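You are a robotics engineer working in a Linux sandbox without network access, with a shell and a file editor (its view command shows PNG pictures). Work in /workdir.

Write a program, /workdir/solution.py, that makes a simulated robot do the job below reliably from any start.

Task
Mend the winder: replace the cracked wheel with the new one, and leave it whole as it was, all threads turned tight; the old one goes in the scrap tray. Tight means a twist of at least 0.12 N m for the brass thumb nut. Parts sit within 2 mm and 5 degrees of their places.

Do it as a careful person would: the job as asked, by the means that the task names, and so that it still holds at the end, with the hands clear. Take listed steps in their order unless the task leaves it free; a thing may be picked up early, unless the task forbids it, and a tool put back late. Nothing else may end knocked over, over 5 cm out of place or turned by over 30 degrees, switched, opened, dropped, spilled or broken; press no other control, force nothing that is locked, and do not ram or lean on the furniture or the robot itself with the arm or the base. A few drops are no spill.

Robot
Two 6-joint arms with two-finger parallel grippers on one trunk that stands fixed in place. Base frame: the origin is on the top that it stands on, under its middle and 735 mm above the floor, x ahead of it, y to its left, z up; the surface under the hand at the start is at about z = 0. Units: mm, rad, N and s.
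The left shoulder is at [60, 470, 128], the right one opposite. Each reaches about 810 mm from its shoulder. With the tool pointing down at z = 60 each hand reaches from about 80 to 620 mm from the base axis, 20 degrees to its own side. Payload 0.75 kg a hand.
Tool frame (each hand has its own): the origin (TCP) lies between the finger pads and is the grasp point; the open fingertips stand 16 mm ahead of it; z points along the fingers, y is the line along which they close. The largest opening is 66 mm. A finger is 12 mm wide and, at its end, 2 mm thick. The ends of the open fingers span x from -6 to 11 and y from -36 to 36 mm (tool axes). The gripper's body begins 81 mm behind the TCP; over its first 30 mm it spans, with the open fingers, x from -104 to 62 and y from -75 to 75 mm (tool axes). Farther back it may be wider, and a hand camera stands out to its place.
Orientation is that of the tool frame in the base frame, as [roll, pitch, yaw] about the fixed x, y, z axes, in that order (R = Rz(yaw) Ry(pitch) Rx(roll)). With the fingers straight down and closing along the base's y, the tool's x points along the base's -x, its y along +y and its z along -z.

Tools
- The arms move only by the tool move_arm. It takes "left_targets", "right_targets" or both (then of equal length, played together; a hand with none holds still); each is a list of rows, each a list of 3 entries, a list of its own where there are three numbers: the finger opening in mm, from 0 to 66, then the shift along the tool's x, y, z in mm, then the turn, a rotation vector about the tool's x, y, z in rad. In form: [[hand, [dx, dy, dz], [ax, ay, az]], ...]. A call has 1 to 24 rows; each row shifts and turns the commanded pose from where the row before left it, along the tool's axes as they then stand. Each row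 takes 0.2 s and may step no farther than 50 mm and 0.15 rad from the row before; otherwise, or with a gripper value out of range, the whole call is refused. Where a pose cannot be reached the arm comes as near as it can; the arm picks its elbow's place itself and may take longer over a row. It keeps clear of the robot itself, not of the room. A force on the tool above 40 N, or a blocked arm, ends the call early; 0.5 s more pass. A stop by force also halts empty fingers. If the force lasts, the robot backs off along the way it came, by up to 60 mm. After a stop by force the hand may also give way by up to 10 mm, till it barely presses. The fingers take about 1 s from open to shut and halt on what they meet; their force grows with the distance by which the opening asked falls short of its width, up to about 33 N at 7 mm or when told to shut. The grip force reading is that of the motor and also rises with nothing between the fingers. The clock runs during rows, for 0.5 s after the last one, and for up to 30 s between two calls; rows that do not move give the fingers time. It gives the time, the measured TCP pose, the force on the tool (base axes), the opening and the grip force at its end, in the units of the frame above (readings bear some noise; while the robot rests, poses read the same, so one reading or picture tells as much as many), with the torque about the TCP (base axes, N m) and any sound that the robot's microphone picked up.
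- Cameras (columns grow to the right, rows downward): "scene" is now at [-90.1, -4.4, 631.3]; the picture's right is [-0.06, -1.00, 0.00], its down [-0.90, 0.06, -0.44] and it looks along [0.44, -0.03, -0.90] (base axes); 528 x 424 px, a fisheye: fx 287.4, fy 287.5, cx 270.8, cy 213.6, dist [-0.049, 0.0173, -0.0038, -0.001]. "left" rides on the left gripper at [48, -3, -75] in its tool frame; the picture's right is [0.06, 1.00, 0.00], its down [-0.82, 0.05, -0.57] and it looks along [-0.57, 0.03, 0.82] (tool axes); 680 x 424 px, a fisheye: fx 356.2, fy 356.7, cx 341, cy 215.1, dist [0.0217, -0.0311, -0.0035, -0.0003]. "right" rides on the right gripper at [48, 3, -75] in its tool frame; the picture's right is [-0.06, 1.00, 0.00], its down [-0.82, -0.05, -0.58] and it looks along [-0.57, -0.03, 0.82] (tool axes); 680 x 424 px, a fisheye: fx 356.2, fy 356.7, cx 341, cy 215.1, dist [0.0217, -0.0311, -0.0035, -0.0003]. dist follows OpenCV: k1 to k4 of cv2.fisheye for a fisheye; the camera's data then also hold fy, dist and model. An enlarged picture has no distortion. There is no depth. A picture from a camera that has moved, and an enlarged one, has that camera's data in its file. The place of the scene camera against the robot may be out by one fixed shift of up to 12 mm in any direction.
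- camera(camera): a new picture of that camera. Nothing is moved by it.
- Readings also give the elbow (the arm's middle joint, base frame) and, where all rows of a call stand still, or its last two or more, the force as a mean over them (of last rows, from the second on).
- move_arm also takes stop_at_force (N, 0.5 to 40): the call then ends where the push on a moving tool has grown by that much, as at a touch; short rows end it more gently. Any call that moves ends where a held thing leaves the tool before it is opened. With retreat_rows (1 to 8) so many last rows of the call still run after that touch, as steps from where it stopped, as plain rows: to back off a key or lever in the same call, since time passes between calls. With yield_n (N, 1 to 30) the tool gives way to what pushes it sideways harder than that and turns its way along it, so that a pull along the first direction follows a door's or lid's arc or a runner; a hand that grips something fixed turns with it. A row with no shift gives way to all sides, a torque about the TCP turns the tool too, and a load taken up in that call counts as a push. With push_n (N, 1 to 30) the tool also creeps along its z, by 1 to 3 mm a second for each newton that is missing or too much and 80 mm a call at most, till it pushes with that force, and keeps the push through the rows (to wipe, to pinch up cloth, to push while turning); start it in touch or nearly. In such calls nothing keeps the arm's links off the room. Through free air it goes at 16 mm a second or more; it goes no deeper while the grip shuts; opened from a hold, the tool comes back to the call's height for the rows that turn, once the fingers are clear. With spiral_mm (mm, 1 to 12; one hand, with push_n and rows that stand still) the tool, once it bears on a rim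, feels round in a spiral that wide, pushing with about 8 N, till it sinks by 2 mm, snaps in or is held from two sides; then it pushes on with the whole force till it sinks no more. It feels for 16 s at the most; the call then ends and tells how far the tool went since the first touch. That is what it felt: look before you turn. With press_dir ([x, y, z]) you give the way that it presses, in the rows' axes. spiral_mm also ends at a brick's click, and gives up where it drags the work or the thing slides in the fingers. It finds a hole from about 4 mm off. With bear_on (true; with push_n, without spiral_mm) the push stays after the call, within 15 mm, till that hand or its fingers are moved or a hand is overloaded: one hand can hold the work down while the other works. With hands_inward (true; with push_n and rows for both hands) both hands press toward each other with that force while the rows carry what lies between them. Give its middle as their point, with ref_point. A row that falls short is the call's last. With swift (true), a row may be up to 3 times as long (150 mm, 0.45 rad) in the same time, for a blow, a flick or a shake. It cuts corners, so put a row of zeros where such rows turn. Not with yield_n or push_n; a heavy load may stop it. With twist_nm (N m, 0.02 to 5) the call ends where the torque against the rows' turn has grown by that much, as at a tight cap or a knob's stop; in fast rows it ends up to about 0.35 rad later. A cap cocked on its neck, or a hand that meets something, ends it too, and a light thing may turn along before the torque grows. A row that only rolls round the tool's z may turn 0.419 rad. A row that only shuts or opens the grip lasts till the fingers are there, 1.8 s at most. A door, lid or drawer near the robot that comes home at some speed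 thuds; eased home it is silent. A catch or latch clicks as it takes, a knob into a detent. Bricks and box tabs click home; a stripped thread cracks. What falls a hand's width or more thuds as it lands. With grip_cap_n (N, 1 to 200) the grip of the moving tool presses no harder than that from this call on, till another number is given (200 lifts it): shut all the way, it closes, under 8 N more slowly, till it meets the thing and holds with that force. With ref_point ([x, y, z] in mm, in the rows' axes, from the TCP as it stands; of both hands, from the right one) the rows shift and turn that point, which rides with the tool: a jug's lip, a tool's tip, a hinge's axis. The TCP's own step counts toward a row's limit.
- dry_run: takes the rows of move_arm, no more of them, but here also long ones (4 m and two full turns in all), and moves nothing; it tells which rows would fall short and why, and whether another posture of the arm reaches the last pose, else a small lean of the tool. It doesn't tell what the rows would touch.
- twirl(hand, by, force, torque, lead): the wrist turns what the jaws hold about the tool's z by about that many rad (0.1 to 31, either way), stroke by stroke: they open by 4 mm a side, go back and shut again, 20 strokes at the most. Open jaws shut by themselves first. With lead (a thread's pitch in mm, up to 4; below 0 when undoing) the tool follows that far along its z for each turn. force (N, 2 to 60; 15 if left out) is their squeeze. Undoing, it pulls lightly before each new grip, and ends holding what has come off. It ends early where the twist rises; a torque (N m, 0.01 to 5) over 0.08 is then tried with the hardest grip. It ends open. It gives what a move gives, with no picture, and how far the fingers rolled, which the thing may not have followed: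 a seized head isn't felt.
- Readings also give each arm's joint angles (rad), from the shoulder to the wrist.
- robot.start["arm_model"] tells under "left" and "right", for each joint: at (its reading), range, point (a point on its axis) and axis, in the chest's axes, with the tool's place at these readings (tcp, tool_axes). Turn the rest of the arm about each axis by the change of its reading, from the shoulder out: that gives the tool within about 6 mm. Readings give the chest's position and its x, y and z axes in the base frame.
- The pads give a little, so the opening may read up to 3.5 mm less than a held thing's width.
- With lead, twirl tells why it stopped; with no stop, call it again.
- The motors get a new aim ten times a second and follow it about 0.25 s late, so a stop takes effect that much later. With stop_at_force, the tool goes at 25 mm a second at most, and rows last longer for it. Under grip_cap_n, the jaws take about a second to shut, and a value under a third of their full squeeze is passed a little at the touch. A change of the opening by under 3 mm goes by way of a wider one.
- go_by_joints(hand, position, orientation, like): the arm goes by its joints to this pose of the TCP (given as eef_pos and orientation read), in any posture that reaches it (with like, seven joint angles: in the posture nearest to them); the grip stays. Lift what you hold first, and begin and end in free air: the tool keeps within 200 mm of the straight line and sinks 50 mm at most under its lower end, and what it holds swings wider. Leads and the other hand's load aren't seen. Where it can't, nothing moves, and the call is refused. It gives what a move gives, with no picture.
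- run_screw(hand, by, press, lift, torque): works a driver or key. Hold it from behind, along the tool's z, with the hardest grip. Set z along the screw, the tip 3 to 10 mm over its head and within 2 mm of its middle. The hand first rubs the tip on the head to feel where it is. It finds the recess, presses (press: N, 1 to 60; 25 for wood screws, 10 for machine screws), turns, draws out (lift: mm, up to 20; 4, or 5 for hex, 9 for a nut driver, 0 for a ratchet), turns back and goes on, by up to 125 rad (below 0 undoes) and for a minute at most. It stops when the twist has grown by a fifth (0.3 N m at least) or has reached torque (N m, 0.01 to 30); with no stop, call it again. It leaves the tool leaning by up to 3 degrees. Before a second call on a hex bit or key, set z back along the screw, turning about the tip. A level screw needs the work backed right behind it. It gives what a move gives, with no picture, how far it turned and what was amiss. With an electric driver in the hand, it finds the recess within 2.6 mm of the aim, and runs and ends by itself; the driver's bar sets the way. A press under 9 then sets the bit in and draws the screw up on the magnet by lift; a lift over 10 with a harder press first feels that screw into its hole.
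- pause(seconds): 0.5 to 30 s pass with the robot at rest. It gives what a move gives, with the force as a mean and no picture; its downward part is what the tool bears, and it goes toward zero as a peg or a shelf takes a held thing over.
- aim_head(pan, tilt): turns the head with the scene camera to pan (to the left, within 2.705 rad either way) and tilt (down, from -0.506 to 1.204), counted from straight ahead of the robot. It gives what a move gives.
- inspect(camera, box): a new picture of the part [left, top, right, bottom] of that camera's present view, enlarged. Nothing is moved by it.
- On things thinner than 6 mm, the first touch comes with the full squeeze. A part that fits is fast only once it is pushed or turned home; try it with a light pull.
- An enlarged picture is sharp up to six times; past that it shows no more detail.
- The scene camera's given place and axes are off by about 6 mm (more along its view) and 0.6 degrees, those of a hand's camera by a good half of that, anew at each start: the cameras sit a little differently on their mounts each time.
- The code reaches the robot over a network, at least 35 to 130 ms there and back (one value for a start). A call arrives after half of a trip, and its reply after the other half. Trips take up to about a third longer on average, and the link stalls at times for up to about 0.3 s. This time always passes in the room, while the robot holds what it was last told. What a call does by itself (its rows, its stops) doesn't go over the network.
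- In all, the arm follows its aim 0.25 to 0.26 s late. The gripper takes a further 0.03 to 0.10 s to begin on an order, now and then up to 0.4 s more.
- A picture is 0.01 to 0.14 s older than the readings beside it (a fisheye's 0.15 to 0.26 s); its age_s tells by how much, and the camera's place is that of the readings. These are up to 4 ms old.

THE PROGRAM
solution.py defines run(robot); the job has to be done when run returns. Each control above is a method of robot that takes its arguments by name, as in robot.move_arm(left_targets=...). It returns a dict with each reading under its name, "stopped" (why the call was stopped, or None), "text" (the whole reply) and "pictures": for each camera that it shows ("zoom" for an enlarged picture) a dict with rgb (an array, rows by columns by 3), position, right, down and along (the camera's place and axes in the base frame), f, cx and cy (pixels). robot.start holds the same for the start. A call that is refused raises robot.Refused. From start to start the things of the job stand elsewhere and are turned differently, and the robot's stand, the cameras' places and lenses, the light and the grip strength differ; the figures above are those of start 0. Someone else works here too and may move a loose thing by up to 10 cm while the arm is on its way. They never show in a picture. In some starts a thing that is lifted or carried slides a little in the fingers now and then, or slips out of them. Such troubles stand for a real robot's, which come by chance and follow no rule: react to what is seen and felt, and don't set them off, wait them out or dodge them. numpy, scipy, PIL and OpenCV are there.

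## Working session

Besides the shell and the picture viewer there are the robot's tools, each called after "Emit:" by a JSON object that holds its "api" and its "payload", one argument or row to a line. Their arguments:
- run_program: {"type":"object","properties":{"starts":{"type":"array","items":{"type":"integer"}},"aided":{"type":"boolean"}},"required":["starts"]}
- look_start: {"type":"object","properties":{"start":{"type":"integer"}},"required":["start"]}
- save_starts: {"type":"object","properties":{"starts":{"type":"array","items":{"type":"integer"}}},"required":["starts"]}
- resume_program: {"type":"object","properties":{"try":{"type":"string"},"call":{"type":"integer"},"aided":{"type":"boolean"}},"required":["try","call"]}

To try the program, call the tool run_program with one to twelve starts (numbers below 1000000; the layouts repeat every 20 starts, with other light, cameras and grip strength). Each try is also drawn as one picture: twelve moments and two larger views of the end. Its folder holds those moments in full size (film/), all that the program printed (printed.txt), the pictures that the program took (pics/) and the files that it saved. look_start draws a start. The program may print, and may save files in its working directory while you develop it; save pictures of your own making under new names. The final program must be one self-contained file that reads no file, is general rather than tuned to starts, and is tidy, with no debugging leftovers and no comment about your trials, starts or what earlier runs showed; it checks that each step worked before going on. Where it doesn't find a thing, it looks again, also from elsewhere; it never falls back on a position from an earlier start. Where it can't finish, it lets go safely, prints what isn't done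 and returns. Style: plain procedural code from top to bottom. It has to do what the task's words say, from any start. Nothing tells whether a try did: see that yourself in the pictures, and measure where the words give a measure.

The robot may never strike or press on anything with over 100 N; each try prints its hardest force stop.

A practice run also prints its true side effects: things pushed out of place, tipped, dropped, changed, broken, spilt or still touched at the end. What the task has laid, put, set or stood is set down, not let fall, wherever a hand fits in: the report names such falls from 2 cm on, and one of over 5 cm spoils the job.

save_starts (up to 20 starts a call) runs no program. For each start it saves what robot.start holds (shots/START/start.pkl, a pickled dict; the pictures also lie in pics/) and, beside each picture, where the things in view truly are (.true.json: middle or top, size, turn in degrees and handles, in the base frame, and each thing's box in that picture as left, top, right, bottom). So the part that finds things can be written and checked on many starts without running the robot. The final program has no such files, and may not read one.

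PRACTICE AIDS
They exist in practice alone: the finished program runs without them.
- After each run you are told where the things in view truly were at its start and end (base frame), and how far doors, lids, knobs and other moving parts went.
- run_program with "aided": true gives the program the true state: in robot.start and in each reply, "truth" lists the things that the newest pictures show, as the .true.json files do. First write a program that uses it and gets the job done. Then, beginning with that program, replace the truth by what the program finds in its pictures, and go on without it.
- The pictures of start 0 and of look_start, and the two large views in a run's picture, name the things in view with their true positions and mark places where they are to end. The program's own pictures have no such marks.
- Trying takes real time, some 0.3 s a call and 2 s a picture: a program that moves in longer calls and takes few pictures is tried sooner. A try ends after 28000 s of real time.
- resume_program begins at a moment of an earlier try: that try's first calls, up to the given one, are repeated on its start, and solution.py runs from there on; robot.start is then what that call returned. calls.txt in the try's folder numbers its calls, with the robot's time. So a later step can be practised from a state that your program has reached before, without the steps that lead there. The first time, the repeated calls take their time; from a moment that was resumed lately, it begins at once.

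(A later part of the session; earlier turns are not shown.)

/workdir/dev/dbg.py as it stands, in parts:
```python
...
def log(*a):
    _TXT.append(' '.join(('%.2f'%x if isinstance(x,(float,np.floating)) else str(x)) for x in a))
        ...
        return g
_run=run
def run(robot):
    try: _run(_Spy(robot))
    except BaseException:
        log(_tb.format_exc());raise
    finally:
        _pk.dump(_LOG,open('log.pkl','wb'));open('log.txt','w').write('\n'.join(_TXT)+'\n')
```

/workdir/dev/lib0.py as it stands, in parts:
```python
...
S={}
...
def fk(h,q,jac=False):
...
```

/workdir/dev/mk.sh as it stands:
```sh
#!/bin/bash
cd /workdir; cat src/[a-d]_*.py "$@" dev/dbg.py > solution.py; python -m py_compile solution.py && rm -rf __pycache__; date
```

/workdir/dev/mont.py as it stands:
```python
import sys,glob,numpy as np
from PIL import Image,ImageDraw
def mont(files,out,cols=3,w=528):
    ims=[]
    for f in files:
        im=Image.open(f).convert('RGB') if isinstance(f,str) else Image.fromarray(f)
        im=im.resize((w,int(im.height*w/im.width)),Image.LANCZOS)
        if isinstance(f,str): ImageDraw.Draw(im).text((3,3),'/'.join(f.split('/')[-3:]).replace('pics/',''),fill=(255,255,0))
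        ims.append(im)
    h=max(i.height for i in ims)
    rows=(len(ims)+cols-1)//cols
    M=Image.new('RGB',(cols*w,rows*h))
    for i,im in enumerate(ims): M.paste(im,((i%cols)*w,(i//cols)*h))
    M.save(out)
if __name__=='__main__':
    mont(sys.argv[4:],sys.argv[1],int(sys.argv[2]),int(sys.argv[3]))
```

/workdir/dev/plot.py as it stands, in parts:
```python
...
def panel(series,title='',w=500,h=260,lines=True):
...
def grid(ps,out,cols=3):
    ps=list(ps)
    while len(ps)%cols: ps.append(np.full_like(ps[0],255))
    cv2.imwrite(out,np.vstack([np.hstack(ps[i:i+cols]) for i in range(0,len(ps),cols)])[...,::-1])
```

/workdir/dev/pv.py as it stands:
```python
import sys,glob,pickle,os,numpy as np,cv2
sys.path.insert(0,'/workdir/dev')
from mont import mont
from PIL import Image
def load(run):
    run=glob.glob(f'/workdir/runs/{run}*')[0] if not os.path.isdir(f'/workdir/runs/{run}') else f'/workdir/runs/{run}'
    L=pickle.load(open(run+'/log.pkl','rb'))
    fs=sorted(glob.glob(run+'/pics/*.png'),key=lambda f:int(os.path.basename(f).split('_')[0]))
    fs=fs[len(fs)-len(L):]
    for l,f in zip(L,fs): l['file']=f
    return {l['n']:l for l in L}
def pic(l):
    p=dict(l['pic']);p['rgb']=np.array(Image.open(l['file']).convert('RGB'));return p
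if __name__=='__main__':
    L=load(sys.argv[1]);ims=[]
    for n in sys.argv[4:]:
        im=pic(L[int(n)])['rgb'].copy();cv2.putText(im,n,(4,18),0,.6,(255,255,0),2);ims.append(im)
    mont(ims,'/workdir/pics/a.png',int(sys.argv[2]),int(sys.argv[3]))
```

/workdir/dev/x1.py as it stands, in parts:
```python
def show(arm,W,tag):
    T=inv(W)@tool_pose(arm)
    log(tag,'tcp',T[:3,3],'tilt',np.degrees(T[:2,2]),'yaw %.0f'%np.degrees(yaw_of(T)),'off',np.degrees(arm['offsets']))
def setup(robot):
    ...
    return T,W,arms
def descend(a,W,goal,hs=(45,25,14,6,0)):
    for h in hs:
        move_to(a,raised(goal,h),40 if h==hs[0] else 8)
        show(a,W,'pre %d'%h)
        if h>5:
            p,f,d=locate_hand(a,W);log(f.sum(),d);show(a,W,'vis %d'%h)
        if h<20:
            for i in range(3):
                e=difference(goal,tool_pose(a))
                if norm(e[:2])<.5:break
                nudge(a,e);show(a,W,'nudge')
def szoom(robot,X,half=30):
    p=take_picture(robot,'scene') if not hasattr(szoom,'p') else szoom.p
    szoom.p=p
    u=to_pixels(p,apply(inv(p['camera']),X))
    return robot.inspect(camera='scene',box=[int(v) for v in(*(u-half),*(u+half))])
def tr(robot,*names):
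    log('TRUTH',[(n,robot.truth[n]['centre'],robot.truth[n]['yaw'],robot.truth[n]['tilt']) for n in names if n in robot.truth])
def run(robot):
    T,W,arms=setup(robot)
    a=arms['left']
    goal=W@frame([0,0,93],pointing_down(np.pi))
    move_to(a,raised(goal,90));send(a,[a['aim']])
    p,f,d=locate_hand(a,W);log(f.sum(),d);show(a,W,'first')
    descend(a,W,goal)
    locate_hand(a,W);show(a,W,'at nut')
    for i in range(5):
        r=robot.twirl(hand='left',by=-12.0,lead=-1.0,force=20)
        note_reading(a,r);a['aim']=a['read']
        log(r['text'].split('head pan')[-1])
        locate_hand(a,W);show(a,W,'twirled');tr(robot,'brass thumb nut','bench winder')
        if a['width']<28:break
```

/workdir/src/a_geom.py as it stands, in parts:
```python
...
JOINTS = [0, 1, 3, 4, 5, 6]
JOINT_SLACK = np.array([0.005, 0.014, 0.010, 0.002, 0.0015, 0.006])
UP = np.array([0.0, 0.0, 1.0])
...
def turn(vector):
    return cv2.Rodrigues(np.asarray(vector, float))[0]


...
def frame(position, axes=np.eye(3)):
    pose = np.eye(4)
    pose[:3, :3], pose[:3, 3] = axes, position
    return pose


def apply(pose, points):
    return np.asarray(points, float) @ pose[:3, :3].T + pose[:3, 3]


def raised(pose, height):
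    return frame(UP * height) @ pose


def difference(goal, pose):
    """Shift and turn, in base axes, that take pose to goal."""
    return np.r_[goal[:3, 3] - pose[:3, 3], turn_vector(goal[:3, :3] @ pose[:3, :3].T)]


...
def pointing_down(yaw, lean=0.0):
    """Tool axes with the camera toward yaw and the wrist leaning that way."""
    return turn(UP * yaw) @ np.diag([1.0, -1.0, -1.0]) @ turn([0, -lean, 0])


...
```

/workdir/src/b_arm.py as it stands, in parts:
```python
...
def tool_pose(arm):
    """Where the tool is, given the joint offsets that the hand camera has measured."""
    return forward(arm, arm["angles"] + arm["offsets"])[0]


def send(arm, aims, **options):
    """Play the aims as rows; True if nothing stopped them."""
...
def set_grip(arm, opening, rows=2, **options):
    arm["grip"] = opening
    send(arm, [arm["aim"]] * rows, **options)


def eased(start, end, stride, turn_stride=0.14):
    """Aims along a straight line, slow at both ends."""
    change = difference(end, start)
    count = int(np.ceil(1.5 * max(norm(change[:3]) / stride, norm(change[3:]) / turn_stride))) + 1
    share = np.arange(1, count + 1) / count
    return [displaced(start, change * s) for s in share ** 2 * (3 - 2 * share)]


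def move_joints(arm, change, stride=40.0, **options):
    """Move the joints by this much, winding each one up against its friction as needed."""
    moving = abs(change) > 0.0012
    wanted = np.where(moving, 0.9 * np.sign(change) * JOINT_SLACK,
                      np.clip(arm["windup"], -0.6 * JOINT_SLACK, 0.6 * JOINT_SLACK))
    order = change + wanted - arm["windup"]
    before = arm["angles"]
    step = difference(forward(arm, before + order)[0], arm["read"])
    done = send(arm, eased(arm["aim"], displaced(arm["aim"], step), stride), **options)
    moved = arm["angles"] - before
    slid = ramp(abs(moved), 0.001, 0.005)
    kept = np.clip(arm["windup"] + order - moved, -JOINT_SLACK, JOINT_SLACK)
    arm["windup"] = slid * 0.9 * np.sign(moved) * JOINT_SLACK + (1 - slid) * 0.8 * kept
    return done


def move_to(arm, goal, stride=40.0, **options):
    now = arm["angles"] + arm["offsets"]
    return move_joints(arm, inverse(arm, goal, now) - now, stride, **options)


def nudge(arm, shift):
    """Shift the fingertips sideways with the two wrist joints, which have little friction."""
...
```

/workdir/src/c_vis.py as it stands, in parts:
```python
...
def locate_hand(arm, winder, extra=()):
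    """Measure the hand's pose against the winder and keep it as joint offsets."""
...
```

View /workdir/pics/a.png

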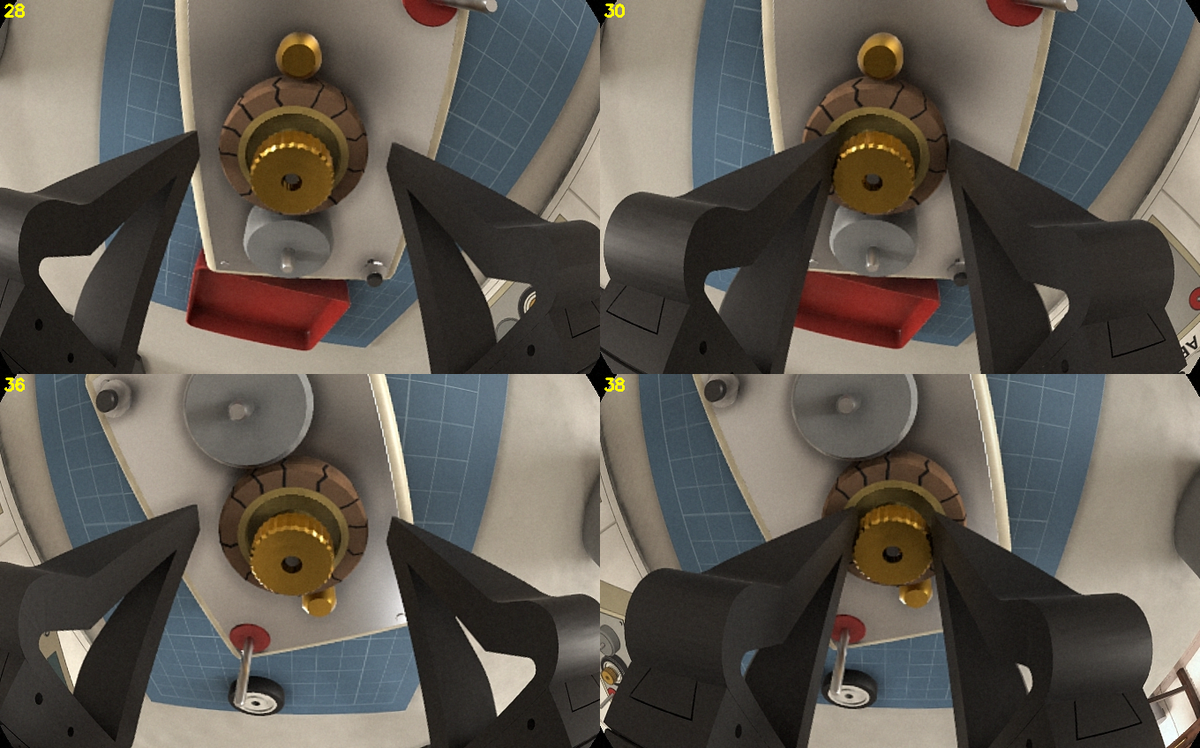

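```bash
cd /workdir; python - <<'E'
s=open('src/b_arm.py').read()
s=s.replace("""np.where(moving, 0.9 * np.sign(change) * JOINT_SLACK,
                      np.clip(arm["windup"], -0.6 * JOINT_SLACK, 0.6 * JOINT_SLACK))""","""np.where(moving, 0.75 * np.sign(change) * JOINT_SLACK,
                      np.clip(arm["windup"], -0.3 * JOINT_SLACK, 0.3 * JOINT_SLACK))""")
s+='''def settle(arm, goal, across=0.6, height=1.3):
    """Correct the pose till it is this near to the goal."""
    for _ in range(14):
        miss = difference(goal, tool_pose(arm))
        if abs(miss[2]) > height or norm(miss[:2]) > max(across, 3.0) or norm(miss[3:]) > 0.025:
            move_to(arm, goal, 6.0)
        elif norm(miss[:2]) > across:
            nudge(arm, miss)
        else:
            return True
    return False


'''
open('src/b_arm.py','w').write(s)
s=open('dev/x1.py').read()
a=s.index('def descend');b=s.index('def szoom')
s=s[:a]+'''def descend(a,W,goal,hs=(35,12)):
    for h in hs:
        move_to(a,raised(goal,h),40 if h==hs[0] else 8)
    locate_hand(a,W)
    settle(a,goal)
'''+s[b:]
s=s.replace("[0,0,93]","[0,0,94]").replace("    for i in range(5):\n        r=robot.twirl","    set_grip(a,36)\n    for i in range(5):\n        r=robot.twirl").replace("        log(r['text'].split('head pan')[-1])\n","").replace("by=-12.0","by=-20.0")
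open('dev/x1.py','w').write(s)
E
dev/mk.sh dev/x1.py
```

```text
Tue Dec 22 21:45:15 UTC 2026
```

Emit:
{"api": "run_program", "payload": {
  "starts": [5],
  "aided": true
}}

```text
start 5: the program ran to its end; ended at 160 s after 36 calls; force stops 0; side effects: sw winder is still touched; sw wheel worn is still touched; picture: runs/010_start5/film.png
truly, at the start (base frame, mm): bench winder middle [280.0, -15.0, 51.0], turned -75.0 degrees; new wheel middle [317.0, 186.0, 13.0], turned 75.0 degrees; brass thumb nut middle [271.0, -12.0, 81.0], turned -75.0 degrees; cracked wheel middle [271.0, -12.0, 66.0], turned -75.0 degrees; scrap top [295.0, -182.0, 10.0], turned -92.0 degrees; scrap tray middle [295.0, -182.0, 18.0], turned -92.0 degrees; winder project board middle [297.0, -7.0, 3.0], turned -92.0 degrees; winder leaflet middle [584.0, 9.0, 133.0], turned -87.0 degrees
truly, at the end (base frame, mm): bench winder middle [275.0, -6.0, 51.0], turned 19.0 degrees; new wheel middle [317.0, 186.0, 13.0], turned 75.0 degrees; brass thumb nut middle [272.0, -15.0, 81.0], turned 19.0 degrees; cracked wheel middle [272.0, -15.0, 66.0], turned 138.0 degrees; scrap top [295.0, -182.0, 10.0], turned -92.0 degrees; winder project board middle [297.0, -7.0, 3.0], turned -92.0 degrees; scrap tray middle [295.0, -182.0, 18.0], turned -92.0 degrees; winder leaflet middle [584.0, 9.0, 133.0], turned -87.0 degrees
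```

```bash
cd /workdir; tail -n +15 $(ls -d runs/* | tail -1)/log.txt | cut -c1-420
```

```text
  #11 14.30 3r g66 [ 7.2  3.1 40.8] L  [268.5, -8.3, 127.1] F [3.7, -10.6, 1.2] Tz 0.03 w 66.00 0.10  
  #12 16.40 7r g66 [-0.8  4.3 31.4] L  [269.5, -10.5, 109.0] F [0.3, -0.9, 2.9] Tz -0.02 w 66.00 0.00  
  #13 camera {'camera': 'left'}
  #14 18.30 5r g66 [ 0.5 -1.8 12.9] L  [271.1, -9.0, 96.4] F [0.8, 0.4, 2.4] Tz -0.12 w 66.00 0.10  
  #15 19.70 4r g66 [ -0.5  -1.7 -10.8] L  [271.2, -7.9, 93.1] F [4.1, -9.0, -0.4] Tz -0.06 w 66.00 0.00  
  #16 20.90 3r g66 [-3.9 -1.8 -2.7] L  [271.7, -9.7, 97.4] F [0.6, -0.6, -1.0] Tz -0.03 w 66.00 0.00  
  #17 22.40 4r g66 [ 4.8 -1.5  7.5] L  [269.6, -7.8, 91.2] F [4.4, -8.0, 0.4] Tz 0.06 w 66.00 0.00  
  #18 23.80 4r g66 [-4.6  0.4 -8.4] L  [269.5, -10.8, 96.1] F [3.1, -2.5, -1.5] Tz -0.07 w 66.00 0.10  
  #19 25.20 4r g66 [5.9 4.1 5.9] L  [268.6, -7.9, 93.0] F [1.9, -5.8, -1.0] Tz 0.05 w 66.00 0.00  
  #20 26.70 4r g66 [-5.4  0.3 -6.7] L  [269.1, -9.9, 96.1] F [-0.1, 0.2, -2.4] Tz -0.08 w 66.00 0.10  
  #21 28.00 3r g66 [4.7 0.9 6.1] L  [269.0, -9.2, 95.4] F [2.0, -7.2, 0.1] Tz 0.10 w 66.00 0.00  
  #22 29.00 2r g66 [-1.2 -0.1 -1.2] L  [269.0, -8.9, 94.9] F [1.2, -2.9, -0.6] Tz 0.12 w 66.00 0.00  
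  #23 30.10 2r g66 [-0.3  0.7  0. ] L  [270.7, -8.9, 94.8] F [3.9, -7.1, 0.9] Tz 0.00 w 66.00 0.10  
  #24 31.10 2r g66 [ 0.6 -1.6 -0. ] L  [269.7, -9.2, 95.1] F [2.4, -6.3, -1.4] Tz 0.03 w 66.00 0.10  
  #25 camera {'camera': 'left'}
at nut tcp [ 0.25 -0.06 94.07] tilt [0.14 0.02] yaw 180 off [ 1.3   0.46 -0.68 -3.42 -0.28 -0.47]
  #26 32.80 2r g36 [0. 0. 0.] L  [268.9, -7.9, 95.3] F [1.2, -3.0, -1.0] Tz 0.01 w 36.00 0.00  
  #27 77.00 twirl L {'hand': 'left', 'by': -20.0, 'lead': -1.0, 'force': 20} [271.1, -7.5, 82.1] F [-0.2, 3.0, 3.4] Tz -0.01 w 65.20 0.10 it turns too hard, or the strokes slip, at about 1.37 N m {'fingers rolled': -0.332, 'strokes': 2}
  #28 camera {'camera': 'left'}
twirled tcp [-1.47  2.52 81.24] tilt [-0.24  0.37] yaw -119 off [ 1.47  0.56 -0.91 -4.14  0.08 -6.58]
TRUTH [('brass thumb nut', [270.0, -13.0, 81.0], -69.0, 0), ('bench winder', [280.0, -15.0, 51.0], -69.0, 0)]
  #29 139.40 twirl L {'hand': 'left', 'by': -20.0, 'lead': -1.0, 'force': 20} [271.2, -12.5, 79.6] F [1.2, -2.9, 1.7] Tz -0.05 w 66.00 0.00  {'fingers rolled': -3.543, 'strokes': 4}
  #30 camera {'camera': 'left'}
twirled tcp [-18.86 -22.55  75.72] tilt [-0.28 -0.82] yaw -30 off [ 3.55 -4.01  7.69 -3.63 -2.76  1.1 ]
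TRUTH [('brass thumb nut', [272.0, -15.0, 81.0], 16.0, 0), ('bench winder', [274.0, -6.0, 51.0], 16.0, 0)]
  #31 155.30 twirl L {'hand': 'left', 'by': -20.0, 'lead': -1.0, 'force': 20} [265.2, -18.0, 81.8] F [-0.4, -5.1, -0.1] Tz -0.11 w 64.20 18.00 the grip shut on nothing {'fingers rolled': 0.0, 'strokes': 0}
  #32 camera {'camera': 'left'}
twirled tcp [-15.15 -29.06  77.47] tilt [-0.09 -2.54] yaw -9 off [ 2.95 -3.49  6.87 -2.26 -1.83 -1.75]
TRUTH [('brass thumb nut', [272.0, -15.0, 81.0], 19.0, 0), ('bench winder', [275.0, -6.0, 51.0], 19.0, 0)]
  #33 157.70 twirl L {'hand': 'left', 'by': -20.0, 'lead': -1.0, 'force': 20} [265.2, -17.9, 81.8] F [-0.5, -3.6, -1.2] Tz -0.15 w 64.20 19.90 the jaws are shut, and hold nothing {'fingers rolled': 0.0, 'strokes': 0}
  #34 camera {'camera': 'left'}
twirled tcp [-15.06 -28.93  77.13] tilt [-0.4  -2.34] yaw -9 off [ 3.04 -3.21  6.44 -2.5  -1.4  -1.81]
TRUTH [('brass thumb nut', [272.0, -15.0, 81.0], 19.0, 0), ('bench winder', [275.0, -6.0, 51.0], 19.0, 0)]
  #35 160.00 twirl L {'hand': 'left', 'by': -20.0, 'lead': -1.0, 'force': 20} [265.2, -17.8, 81.8] F [-1.0, -3.7, -0.9] Tz -0.17 w 64.20 20.20 the jaws are shut, and hold nothing {'fingers rolled': 0.0, 'strokes': 0}
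  #36 camera {'camera': 'left'}
twirled tcp [-15.16 -28.91  77.12] tilt [-0.38 -2.36] yaw -9 off [ 3.03 -3.22  6.47 -2.48 -1.43 -1.82]
TRUTH [('brass thumb nut', [272.0, -15.0, 81.0], 19.0, 0), ('bench winder', [275.0, -6.0, 51.0], 19.0, 0)]
```

```bash
cd /workdir; python - <<'E'
s=open('src/a_geom.py').read()
s=s.replace("[0.005, 0.014, 0.010, 0.002, 0.0015, 0.006]","[0.0045, 0.013, 0.005, 0.002, 0.001, 0.004]")
open('src/a_geom.py','w').write(s)
s=open('src/b_arm.py').read()
s=s.replace("count = int(np.ceil(1.5 * max(norm(change[:3]) / stride, norm(change[3:]) / turn_stride))) + 1","count = int(1.5 * max(norm(change[:3]) / stride, norm(change[3:]) / turn_stride)) + 1 + (norm(change[:3]) > 10)")
open('src/b_arm.py','w').write(s)
s=open('dev/dbg.py').read()
s=s.replace("_run=run","""_JL=[]
_mj=move_joints
def move_joints(arm,change,*a,**k):
    q=arm['angles'];aim=arm['aim'];w=arm['windup']
    r=_mj(arm,change,*a,**k)
    _JL.append(dict(n=_N[0],side=arm['side'],q0=q,q1=arm['angles'],change=change,aim0=aim,aim1=arm['aim'],w=w,F=arm['reply'][arm['side']+'_contact_force']))
    return r
_run=run""").replace("_pk.dump(_LOG,","_pk.dump((robot.start.get('arm_model'),_JL),open('joints.pkl','wb'));_pk.dump(_LOG,")
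open('dev/dbg.py','w').write(s)
s=open('dev/x1.py').read()
open('dev/xl.py','w').write(s[:s.index('def run')])
E
cat > dev/x2.py <<'E'
def roll(a,angle,step=.4,**k):
    n=int(np.ceil(abs(angle)/step));aim=a['aim']
    return send(a,[aim@frame([0,0,0],turn(-UP*angle*(i+1)/n)) for i in range(n)],**k)
def run(robot):
    T,W,arms=setup(robot)
    a=arms['left']
    goal=W@frame([0,0,95],pointing_down(np.pi))
    move_to(a,raised(goal,90));send(a,[a['aim']])
    locate_hand(a,W)
    descend(a,W,goal)
    z=95
    set_grip(a,38)
    roll(a,-2.5)
    for i in range(16):
        locate_hand(a,W)
        settle(a,W@frame([0,0,z],pointing_down(np.pi-2.5)),.8,1.8)
        locate_hand(a,W);show(a,W,'stroke %d'%i)
        set_grip(a,19 if i==0 else 22,1)
        if i==0:
            for k in range(3): roll(a,.1)
            tr(robot,'brass thumb nut','bench winder')
        roll(a,5 if i else 4.7);z+=.8
        locate_hand(a,W);show(a,W,'turned');tr(robot,'brass thumb nut','bench winder')
        if i>=3:
            z0=tool_pose(a)[2,3];aim=a['aim']
            send(a,eased(aim,raised(aim,11),6))
            locate_hand(a,W);show(a,W,'pulled');tr(robot,'brass thumb nut','bench winder')
            if tool_pose(a)[2,3]-z0>3.5:break
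            send(a,eased(a['aim'],aim,6))
        set_grip(a,38,1)
        roll(a,-5)
    for h in(5,10,20):
        move_to(a,raised(tool_pose(a),h),8);locate_hand(a,W);show(a,W,'up');tr(robot,'brass thumb nut','bench winder')
    roll(a,-2.5);locate_hand(a,W);szoom(robot,apply(W,[0,0,100]))
    move_to(a,W@frame([25,0,125],pointing_down(np.pi)));locate_hand(a,W)
    robot.inspect(camera='left',box=[240,0,440,200])
E
dev/mk.sh dev/xl.py dev/x2.py
```

```text
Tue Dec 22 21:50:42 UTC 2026
```

Emit:
{"api": "run_program", "payload": {
  "starts": [5],
  "aided": true
}}

```text
start 5: the program ran to its end; ended at 143 s after 120 calls; force stops 0; side effects: sw nut is still touched; picture: runs/011_start5/film.png
truly, at the start (base frame, mm): bench winder middle [280.0, -15.0, 51.0], turned -75.0 degrees; new wheel middle [317.0, 186.0, 13.0], turned 75.0 degrees; brass thumb nut middle [271.0, -12.0, 81.0], turned -75.0 degrees; cracked wheel middle [271.0, -12.0, 66.0], turned -75.0 degrees; scrap top [295.0, -182.0, 10.0], turned -92.0 degrees; scrap tray middle [295.0, -182.0, 18.0], turned -92.0 degrees; winder project board middle [297.0, -7.0, 3.0], turned -92.0 degrees; winder leaflet middle [584.0, 9.0, 133.0], turned -87.0 degrees
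truly, at the end (base frame, mm): bench winder middle [268.0, -5.0, 51.0], turned -79.0 degrees; new wheel middle [317.0, 186.0, 13.0], turned 75.0 degrees; brass thumb nut middle [267.0, -27.0, 112.0], turned -106.0 degrees; cracked wheel middle [259.0, -2.0, 66.0], turned -79.0 degrees; scrap top [295.0, -182.0, 10.0], turned -92.0 degrees; winder project board middle [297.0, -7.0, 3.0], turned -92.0 degrees; scrap tray middle [295.0, -182.0, 18.0], turned -92.0 degrees; winder leaflet middle [584.0, 9.0, 133.0], turned -87.0 degrees
```

```bash
cd /workdir; f=$(ls -d runs/* | tail -1)/log.txt; tail -n +12 $f | grep -v camera | head -32 | cut -c1-200 | sed 's/ off .*//'; echo ...; grep -E "^(stroke|turned|pulled|up|TRUTH)" $f | sed 's/ yaw.*//; s/brass thumb//; s/bench//' | tail -n +5 | tr '\n' ' ' | sed 's/stroke/\nstroke/g'
```

```text
  #11 14.30 3r g66 [ 4.9  1.1 38.5] L  [267.4, -10.4, 129.9] F [3.9, -10.3, 0.4] Tz -0.02 w 66.00 0.10  
  #12 16.80 8r g66 [ 1.2  5.1 32.8] L  [270.2, -8.0, 108.3] F [0.2, -0.2, 2.4] Tz -0.04 w 66.00 0.00  
  #14 18.70 5r g66 [-1.5 -3.6 12. ] L  [271.7, -9.8, 98.8] F [0.9, -0.5, 2.1] Tz -0.09 w 66.00 0.00  
  #15 19.90 3r g66 [ 0.6 -1.9 -8.2] L  [269.5, -8.6, 92.4] F [4.1, -6.8, -1.2] Tz -0.09 w 66.00 0.10  
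  #16 21.10 2r g66 [-2.1  1.1 -5.9] L  [269.2, -9.1, 95.9] F [2.7, -5.9, -1.5] Tz 0.09 w 66.00 0.00  
  #17 22.50 2r g38 [0. 0. 0.] L  [268.9, -8.6, 98.5] F [-0.3, 1.2, -2.1] Tz 0.12 w 37.90 0.20  
  #18 24.60 7r g38 [0. 0. 0.] L  [270.3, -9.9, 98.9] F [3.7, -6.1, -0.6] Tz 0.04 w 37.90 0.10  
  #20 25.90 2r g38 [-2.5 -1.2  6.5] L  [268.8, -9.4, 94.0] F [4.4, -8.7, -0.2] Tz 0.08 w 37.90 0.10  
  #21 27.10 1r g38 [ 1.2 -1.3  2.5] L  [269.7, -8.4, 90.8] F [3.7, -6.6, -0.6] Tz -0.01 w 37.90 0.10  
  #22 28.80 4r g38 [  1.6   2.7 -10.6] L  [268.5, -9.7, 98.5] F [0.0, -0.8, -2.1] Tz -0.06 w 37.90 0.10  
  #23 30.40 5r g38 [ 0.3 -4.3 14.8] L  [269.6, -9.4, 96.5] F [-2.7, 3.9, -0.1] Tz -0.05 w 37.90 0.10  
stroke 0 tcp [ 0.22  0.27 95.84] tilt [0.16 0.13] yaw 36
  #25 32.60 1r g19 [0. 0. 0.] L  [269.6, -9.1, 96.5] F [-2.3, 4.8, -0.3] Tz -0.08 w 24.80 32.10  
  #26 33.40 1r g19 [0. 0. 0.] L  [270.5, -9.5, 96.1] F [1.9, -3.1, 4.6] Tz -0.16 w 24.30 31.10  
  #27 34.30 1r g19 [0. 0. 0.] L  [270.1, -9.2, 96.1] F [-2.3, 3.5, -0.2] Tz -0.30 w 24.10 30.90  
  #28 35.20 1r g19 [0. 0. 0.] L  [270.2, -9.2, 96.1] F [2.1, -2.5, 5.4] Tz -0.32 w 24.10 30.70  
TRUTH [('brass thumb nut', [271.0, -12.0, 81.0], -69.0, 0), ('bench winder', [280.0, -15.0, 51.0], -75.0, 0)]
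  #29 38.30 12r g19 [0. 0. 0.] L  [269.3, -9.5, 96.7] F [0.1, 0.2, 2.8] Tz -0.11 w 24.10 30.40  
turned tcp [ 0.3  -0.35 96.08] tilt [0.08 0.61] yaw -38
TRUTH [('brass thumb nut', [271.0, -12.0, 81.0], -159.0, 0), ('bench winder', [280.0, -15.0, 51.0], -75.0, 0)]
  #31 39.60 1r g38 [0. 0. 0.] L  [269.3, -9.4, 96.6] F [-2.1, 5.7, -0.4] Tz -0.07 w 38.20 0.00  
  #32 42.90 13r g38 [0. 0. 0.] L  [269.8, -9.1, 95.4] F [-0.1, -1.4, 0.5] Tz 0.04 w 38.20 0.10  
stroke 1 tcp [ 0.67 -0.05 94.85] tilt [0.03 0.32] yaw 37
  #35 44.60 1r g22 [0. 0. 0.] L  [269.6, -8.6, 95.4] F [-3.5, 5.7, -0.4] Tz 0.00 w 25.10 20.90  
  #36 47.80 13r g22 [0. 0. 0.] L  [269.5, -8.7, 95.9] F [-2.5, 5.1, 1.8] Tz -0.07 w 25.10 21.00  
turned tcp [-0.06  0.34 95.37] tilt [-0.23  0.42] yaw -39
TRUTH [('brass thumb nut', [271.0, -12.0, 82.0], 126.0, 0), ('bench winder', [280.0, -15.0, 51.0], -75.0, 0)]
  #38 49.10 1r g38 [0. 0. 0.] L  [270.1, -10.3, 95.8] F [-0.8, -0.1, 0.4] Tz -0.07 w 38.10 0.00  
  #39 52.40 13r g38 [0. 0. 0.] L  [270.2, -9.1, 93.3] F [1.4, -4.2, 1.3] Tz 0.04 w 38.10 0.20  
  #41 54.20 5r g38 [ -0.6   3.3 -15.4] L  [268.1, -8.4, 97.6] F [0.5, -3.5, -2.5] Tz 0.07 w 38.10 0.00  
  #42 55.10 1r g38 [ 1.5 -1.6  4.8] L  [270.3, -9.5, 97.8] F [1.6, -1.9, -1.2] Tz -0.02 w 38.10 0.10  
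stroke 2 tcp [ 0.74 -0.44 97.11] tilt [0.3  0.19] yaw 35
...

stroke 1 tcp [ 0.67 -0.05 94.85] tilt [0.03 0.32] turned tcp [-0.06  0.34 95.37] tilt [-0.23  0.42] TRUTH [(' nut', [271.0, -12.0, 82.0], 126.0, 0), (' winder', [280.0, -15.0, 51.0], -75.0, 0)] 
stroke 2 tcp [ 0.74 -0.44 97.11] tilt [0.3  0.19] turned tcp [ 0.54 -0.34 97.89] tilt [0.35 0.66] TRUTH [(' nut', [271.0, -12.0, 83.0], 51.0, 0), (' winder', [280.0, -15.0, 51.0], -75.0, 0)] 
stroke 3 tcp [ 0.53  0.65 97.55] tilt [0.09 0.3 ] turned tcp [ 0.23 -0.3  97.34] tilt [0.05 0.56] TRUTH [(' nut', [271.0, -12.0, 84.0], -23.0, 0), (' winder', [280.0, -15.0, 51.0], -75.0, 0)] pulled tcp [ 0.32 -0.06 97.66] tilt [-0.74  0.17] TRUTH [(' nut', [270.0, -11.0, 84.0], -22.0, 0), (' winder', [279.0, -14.0, 51.0], -76.0, 0)] 
stroke 4 tcp [-0.32 -0.09 97.85] tilt [-0.01 -0.22] turned tcp [-0.38  0.39 98.49] tilt [0.12 0.23] TRUTH [(' nut', [270.0, -11.0, 84.0], -98.0, 0), (' winder', [279.0, -14.0, 51.0], -76.0, 0)] pulled tcp [-0.25  0.27 98.81] tilt [-0.81  0.6 ] TRUTH [(' nut', [267.0, -7.0, 86.0], -98.0, 1), (' winder', [276.0, -10.0, 53.0], -77.0, 1)] 
stroke 5 tcp [ 0.39  0.35 98.42] tilt [-0.33 -0.83] turned tcp [ 0.18 -0.03 98.69] tilt [-0.47 -0.15] TRUTH [(' nut', [266.0, -10.0, 85.0], -172.0, 0), (' winder', [275.0, -13.0, 51.0], -76.0, 0)] pulled tcp [ 0.3  0.1 99. ] tilt [-1.63 -0.2 ] TRUTH [(' nut', [264.0, -6.0, 86.0], -172.0, 0), (' winder', [273.0, -9.0, 51.0], -78.0, 0)] 
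stroke 6 tcp [-0.73  0.71 97.84] tilt [-0.24 -0.09] turned tcp [-0.47  0.42 98.67] tilt [0.43 0.69] TRUTH [(' nut', [264.0, -6.0, 86.0], 110.0, 0), (' winder', [272.0, -9.0, 51.0], -78.0, 0)] pulled tcp [-0.24 -0.12 98.81] tilt [-1.24  1.35] TRUTH [(' nut', [260.0, 0.0, 87.0], 110.0, 1), (' winder', [268.0, -3.0, 52.0], -79.0, 1)] 
stroke 7 tcp [ -0.6    0.05 100.67] tilt [0.33 0.19] turned tcp [ -1.49   0.46 101.32] tilt [0.3  0.58] TRUTH [(' nut', [258.0, -2.0, 87.0], 37.0, 1), (' winder', [268.0, -5.0, 51.0], -79.0, 0)] pulled tcp [ -2.97   0.13 107.7 ] tilt [-0.25  0.19] TRUTH [(' nut', [258.0, 0.0, 93.0], 37.0, 1), (' winder', [268.0, -5.0, 51.0], -79.0, 0)] up tcp [ -1.59   1.04 113.4 ] tilt [0.05 0.65] TRUTH [(' nut', [259.0, -1.0, 99.0], 37.0, 1), (' winder', [268.0, -5.0, 51.0], -79.0, 0)] up tcp [ -1.67   1.12 122.08] tilt [-0.24  0.58] TRUTH [(' nut', [259.0, -2.0, 108.0], 37.0, 1), (' winder', [268.0, -5.0, 51.0], -79.0, 0)] up tcp [  0.33   1.84 142.89] tilt [-0.03  0.42] TRUTH [(' nut', [260.0, -3.0, 128.0], 37.0, 1), (' winder', [268.0, -5.0, 51.0], -79.0, 0)] 
```

```bash
cd /workdir; python - <<'E'
import sys;sys.path.insert(0,'dev')
from plot import *
from lib0 import *
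np.set_printoptions(precision=3)
DD=[pickle.load(open(f'runs/006_start{s}/id.pkl','rb')) for s in(0,1)]
def tau(o):
    P,R,J=fk('left',o['q'],True);J[:3]/=1000
    F=np.array(o['r']['left_contact_force'])
    return -J.T@np.r_[F,np.cross(-.2*R[:,2],F)+o['r']['left_wrist_torque']]
for m,c,d in DD:
    S['model']=m;S['chest']=c
    for o in d[2:]: o['tau']=tau(o)
D=[d[2][2:] for d in DD]
ps=[]
for j in (0,1,2):
    ps.append(panel([([1e3*(o['qc'][j]-o['q'][j]) for o in d],[o['tau'][j] for o in d]) for d in D],f'tau vs qc-q {j}',lines=False,h=200))
for j in (0,1,2):
    ps.append(panel([([1e3*(o['qp'][j]-p['qp'][j]) for p,o in zip(d,d[1:]) if o['tag'][0]!='dith'],[o['tau'][j] for o in d[1:] if o['tag'][0]!='dith']) for d in D],f'tau vs moved {j}',lines=False,h=200))
for j in range(6):
    for d in D:
        e=np.array([o['qc'][j]-o['q'][j] for o in d]);t=np.array([o['tau'][j] for o in d])
        k=np.polyfit(e,t,1);r=t-np.polyval(k,e);print(j,k,r.std().round(3),np.array([np.corrcoef(r[:47-l],r[l:47])[0,1] for l in(1,2,3,4)]))
d=pickle.load(open('runs/008_start0/id.pkl','rb'));S['model'],S['chest']=DD[0][:2]
T=np.array([tau(o) for o in d]);print(T[:24].std(0),T[24:72].std(0));print(np.corrcoef(T[24:72].T)[:3]);print([np.corrcoef(T[24:71,j],T[25:72,j])[0,1].round(2) for j in range(3)])
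grid(ps,'pics/b.png')
E
tail -12 runs/011_start5/log.txt | grep -E "camera|inspect"; python dev/pv.py 011 4 450 115 117 119 120
```

```text
0 [29.55 -0.02] 0.258 [-0.065  0.043 -0.014 -0.262]
0 [12.712  0.035] 0.264 [ 0.087 -0.258 -0.002  0.133]
1 [84.029  1.295] 0.46 [0.317 0.357 0.327 0.106]
1 [82.074  0.803] 0.393 [0.112 0.066 0.03  0.063]
2 [26.98  -0.511] 0.407 [0.312 0.234 0.484 0.212]
2 [34.607 -0.422] 0.393 [0.272 0.144 0.166 0.085]
3 [ 6.331 -0.009] 0.036 [0.318 0.148 0.315 0.106]
3 [ 8.195 -0.008] 0.036 [0.163 0.019 0.216 0.105]
4 [-1.712 -0.043] 0.069 [0.2   0.069 0.256 0.183]
4 [1.281 0.025] 0.063 [-0.11  -0.097  0.239  0.083]
5 [ 6.879 -0.014] 0.041 [0.448 0.323 0.357 0.167]
5 [ 9.132 -0.027] 0.039 [ 0.247  0.24   0.012 -0.065]
[0.28  0.279 0.155 0.021 0.021 0.017] [0.184 0.331 0.245 0.019 0.055 0.022]
[[ 1.    -0.274 -0.23  -0.276  0.238  0.058]
 [-0.274  1.    -0.156 -0.065  0.165  0.075]
 [-0.23  -0.156  1.     0.153 -0.664 -0.151]]
[np.float64(-0.06), np.float64(0.14), np.float64(0.25)]
  #113 camera {'camera': 'left'}
  #115 camera {'camera': 'left'}
  #116 camera {'camera': 'scene'}
  #117 inspect {'camera': 'scene', 'box': [245, 148, 305, 208]}
  #119 camera {'camera': 'left'}
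  #120 inspect {'camera': 'left', 'box': [240, 0, 440, 200]}
```

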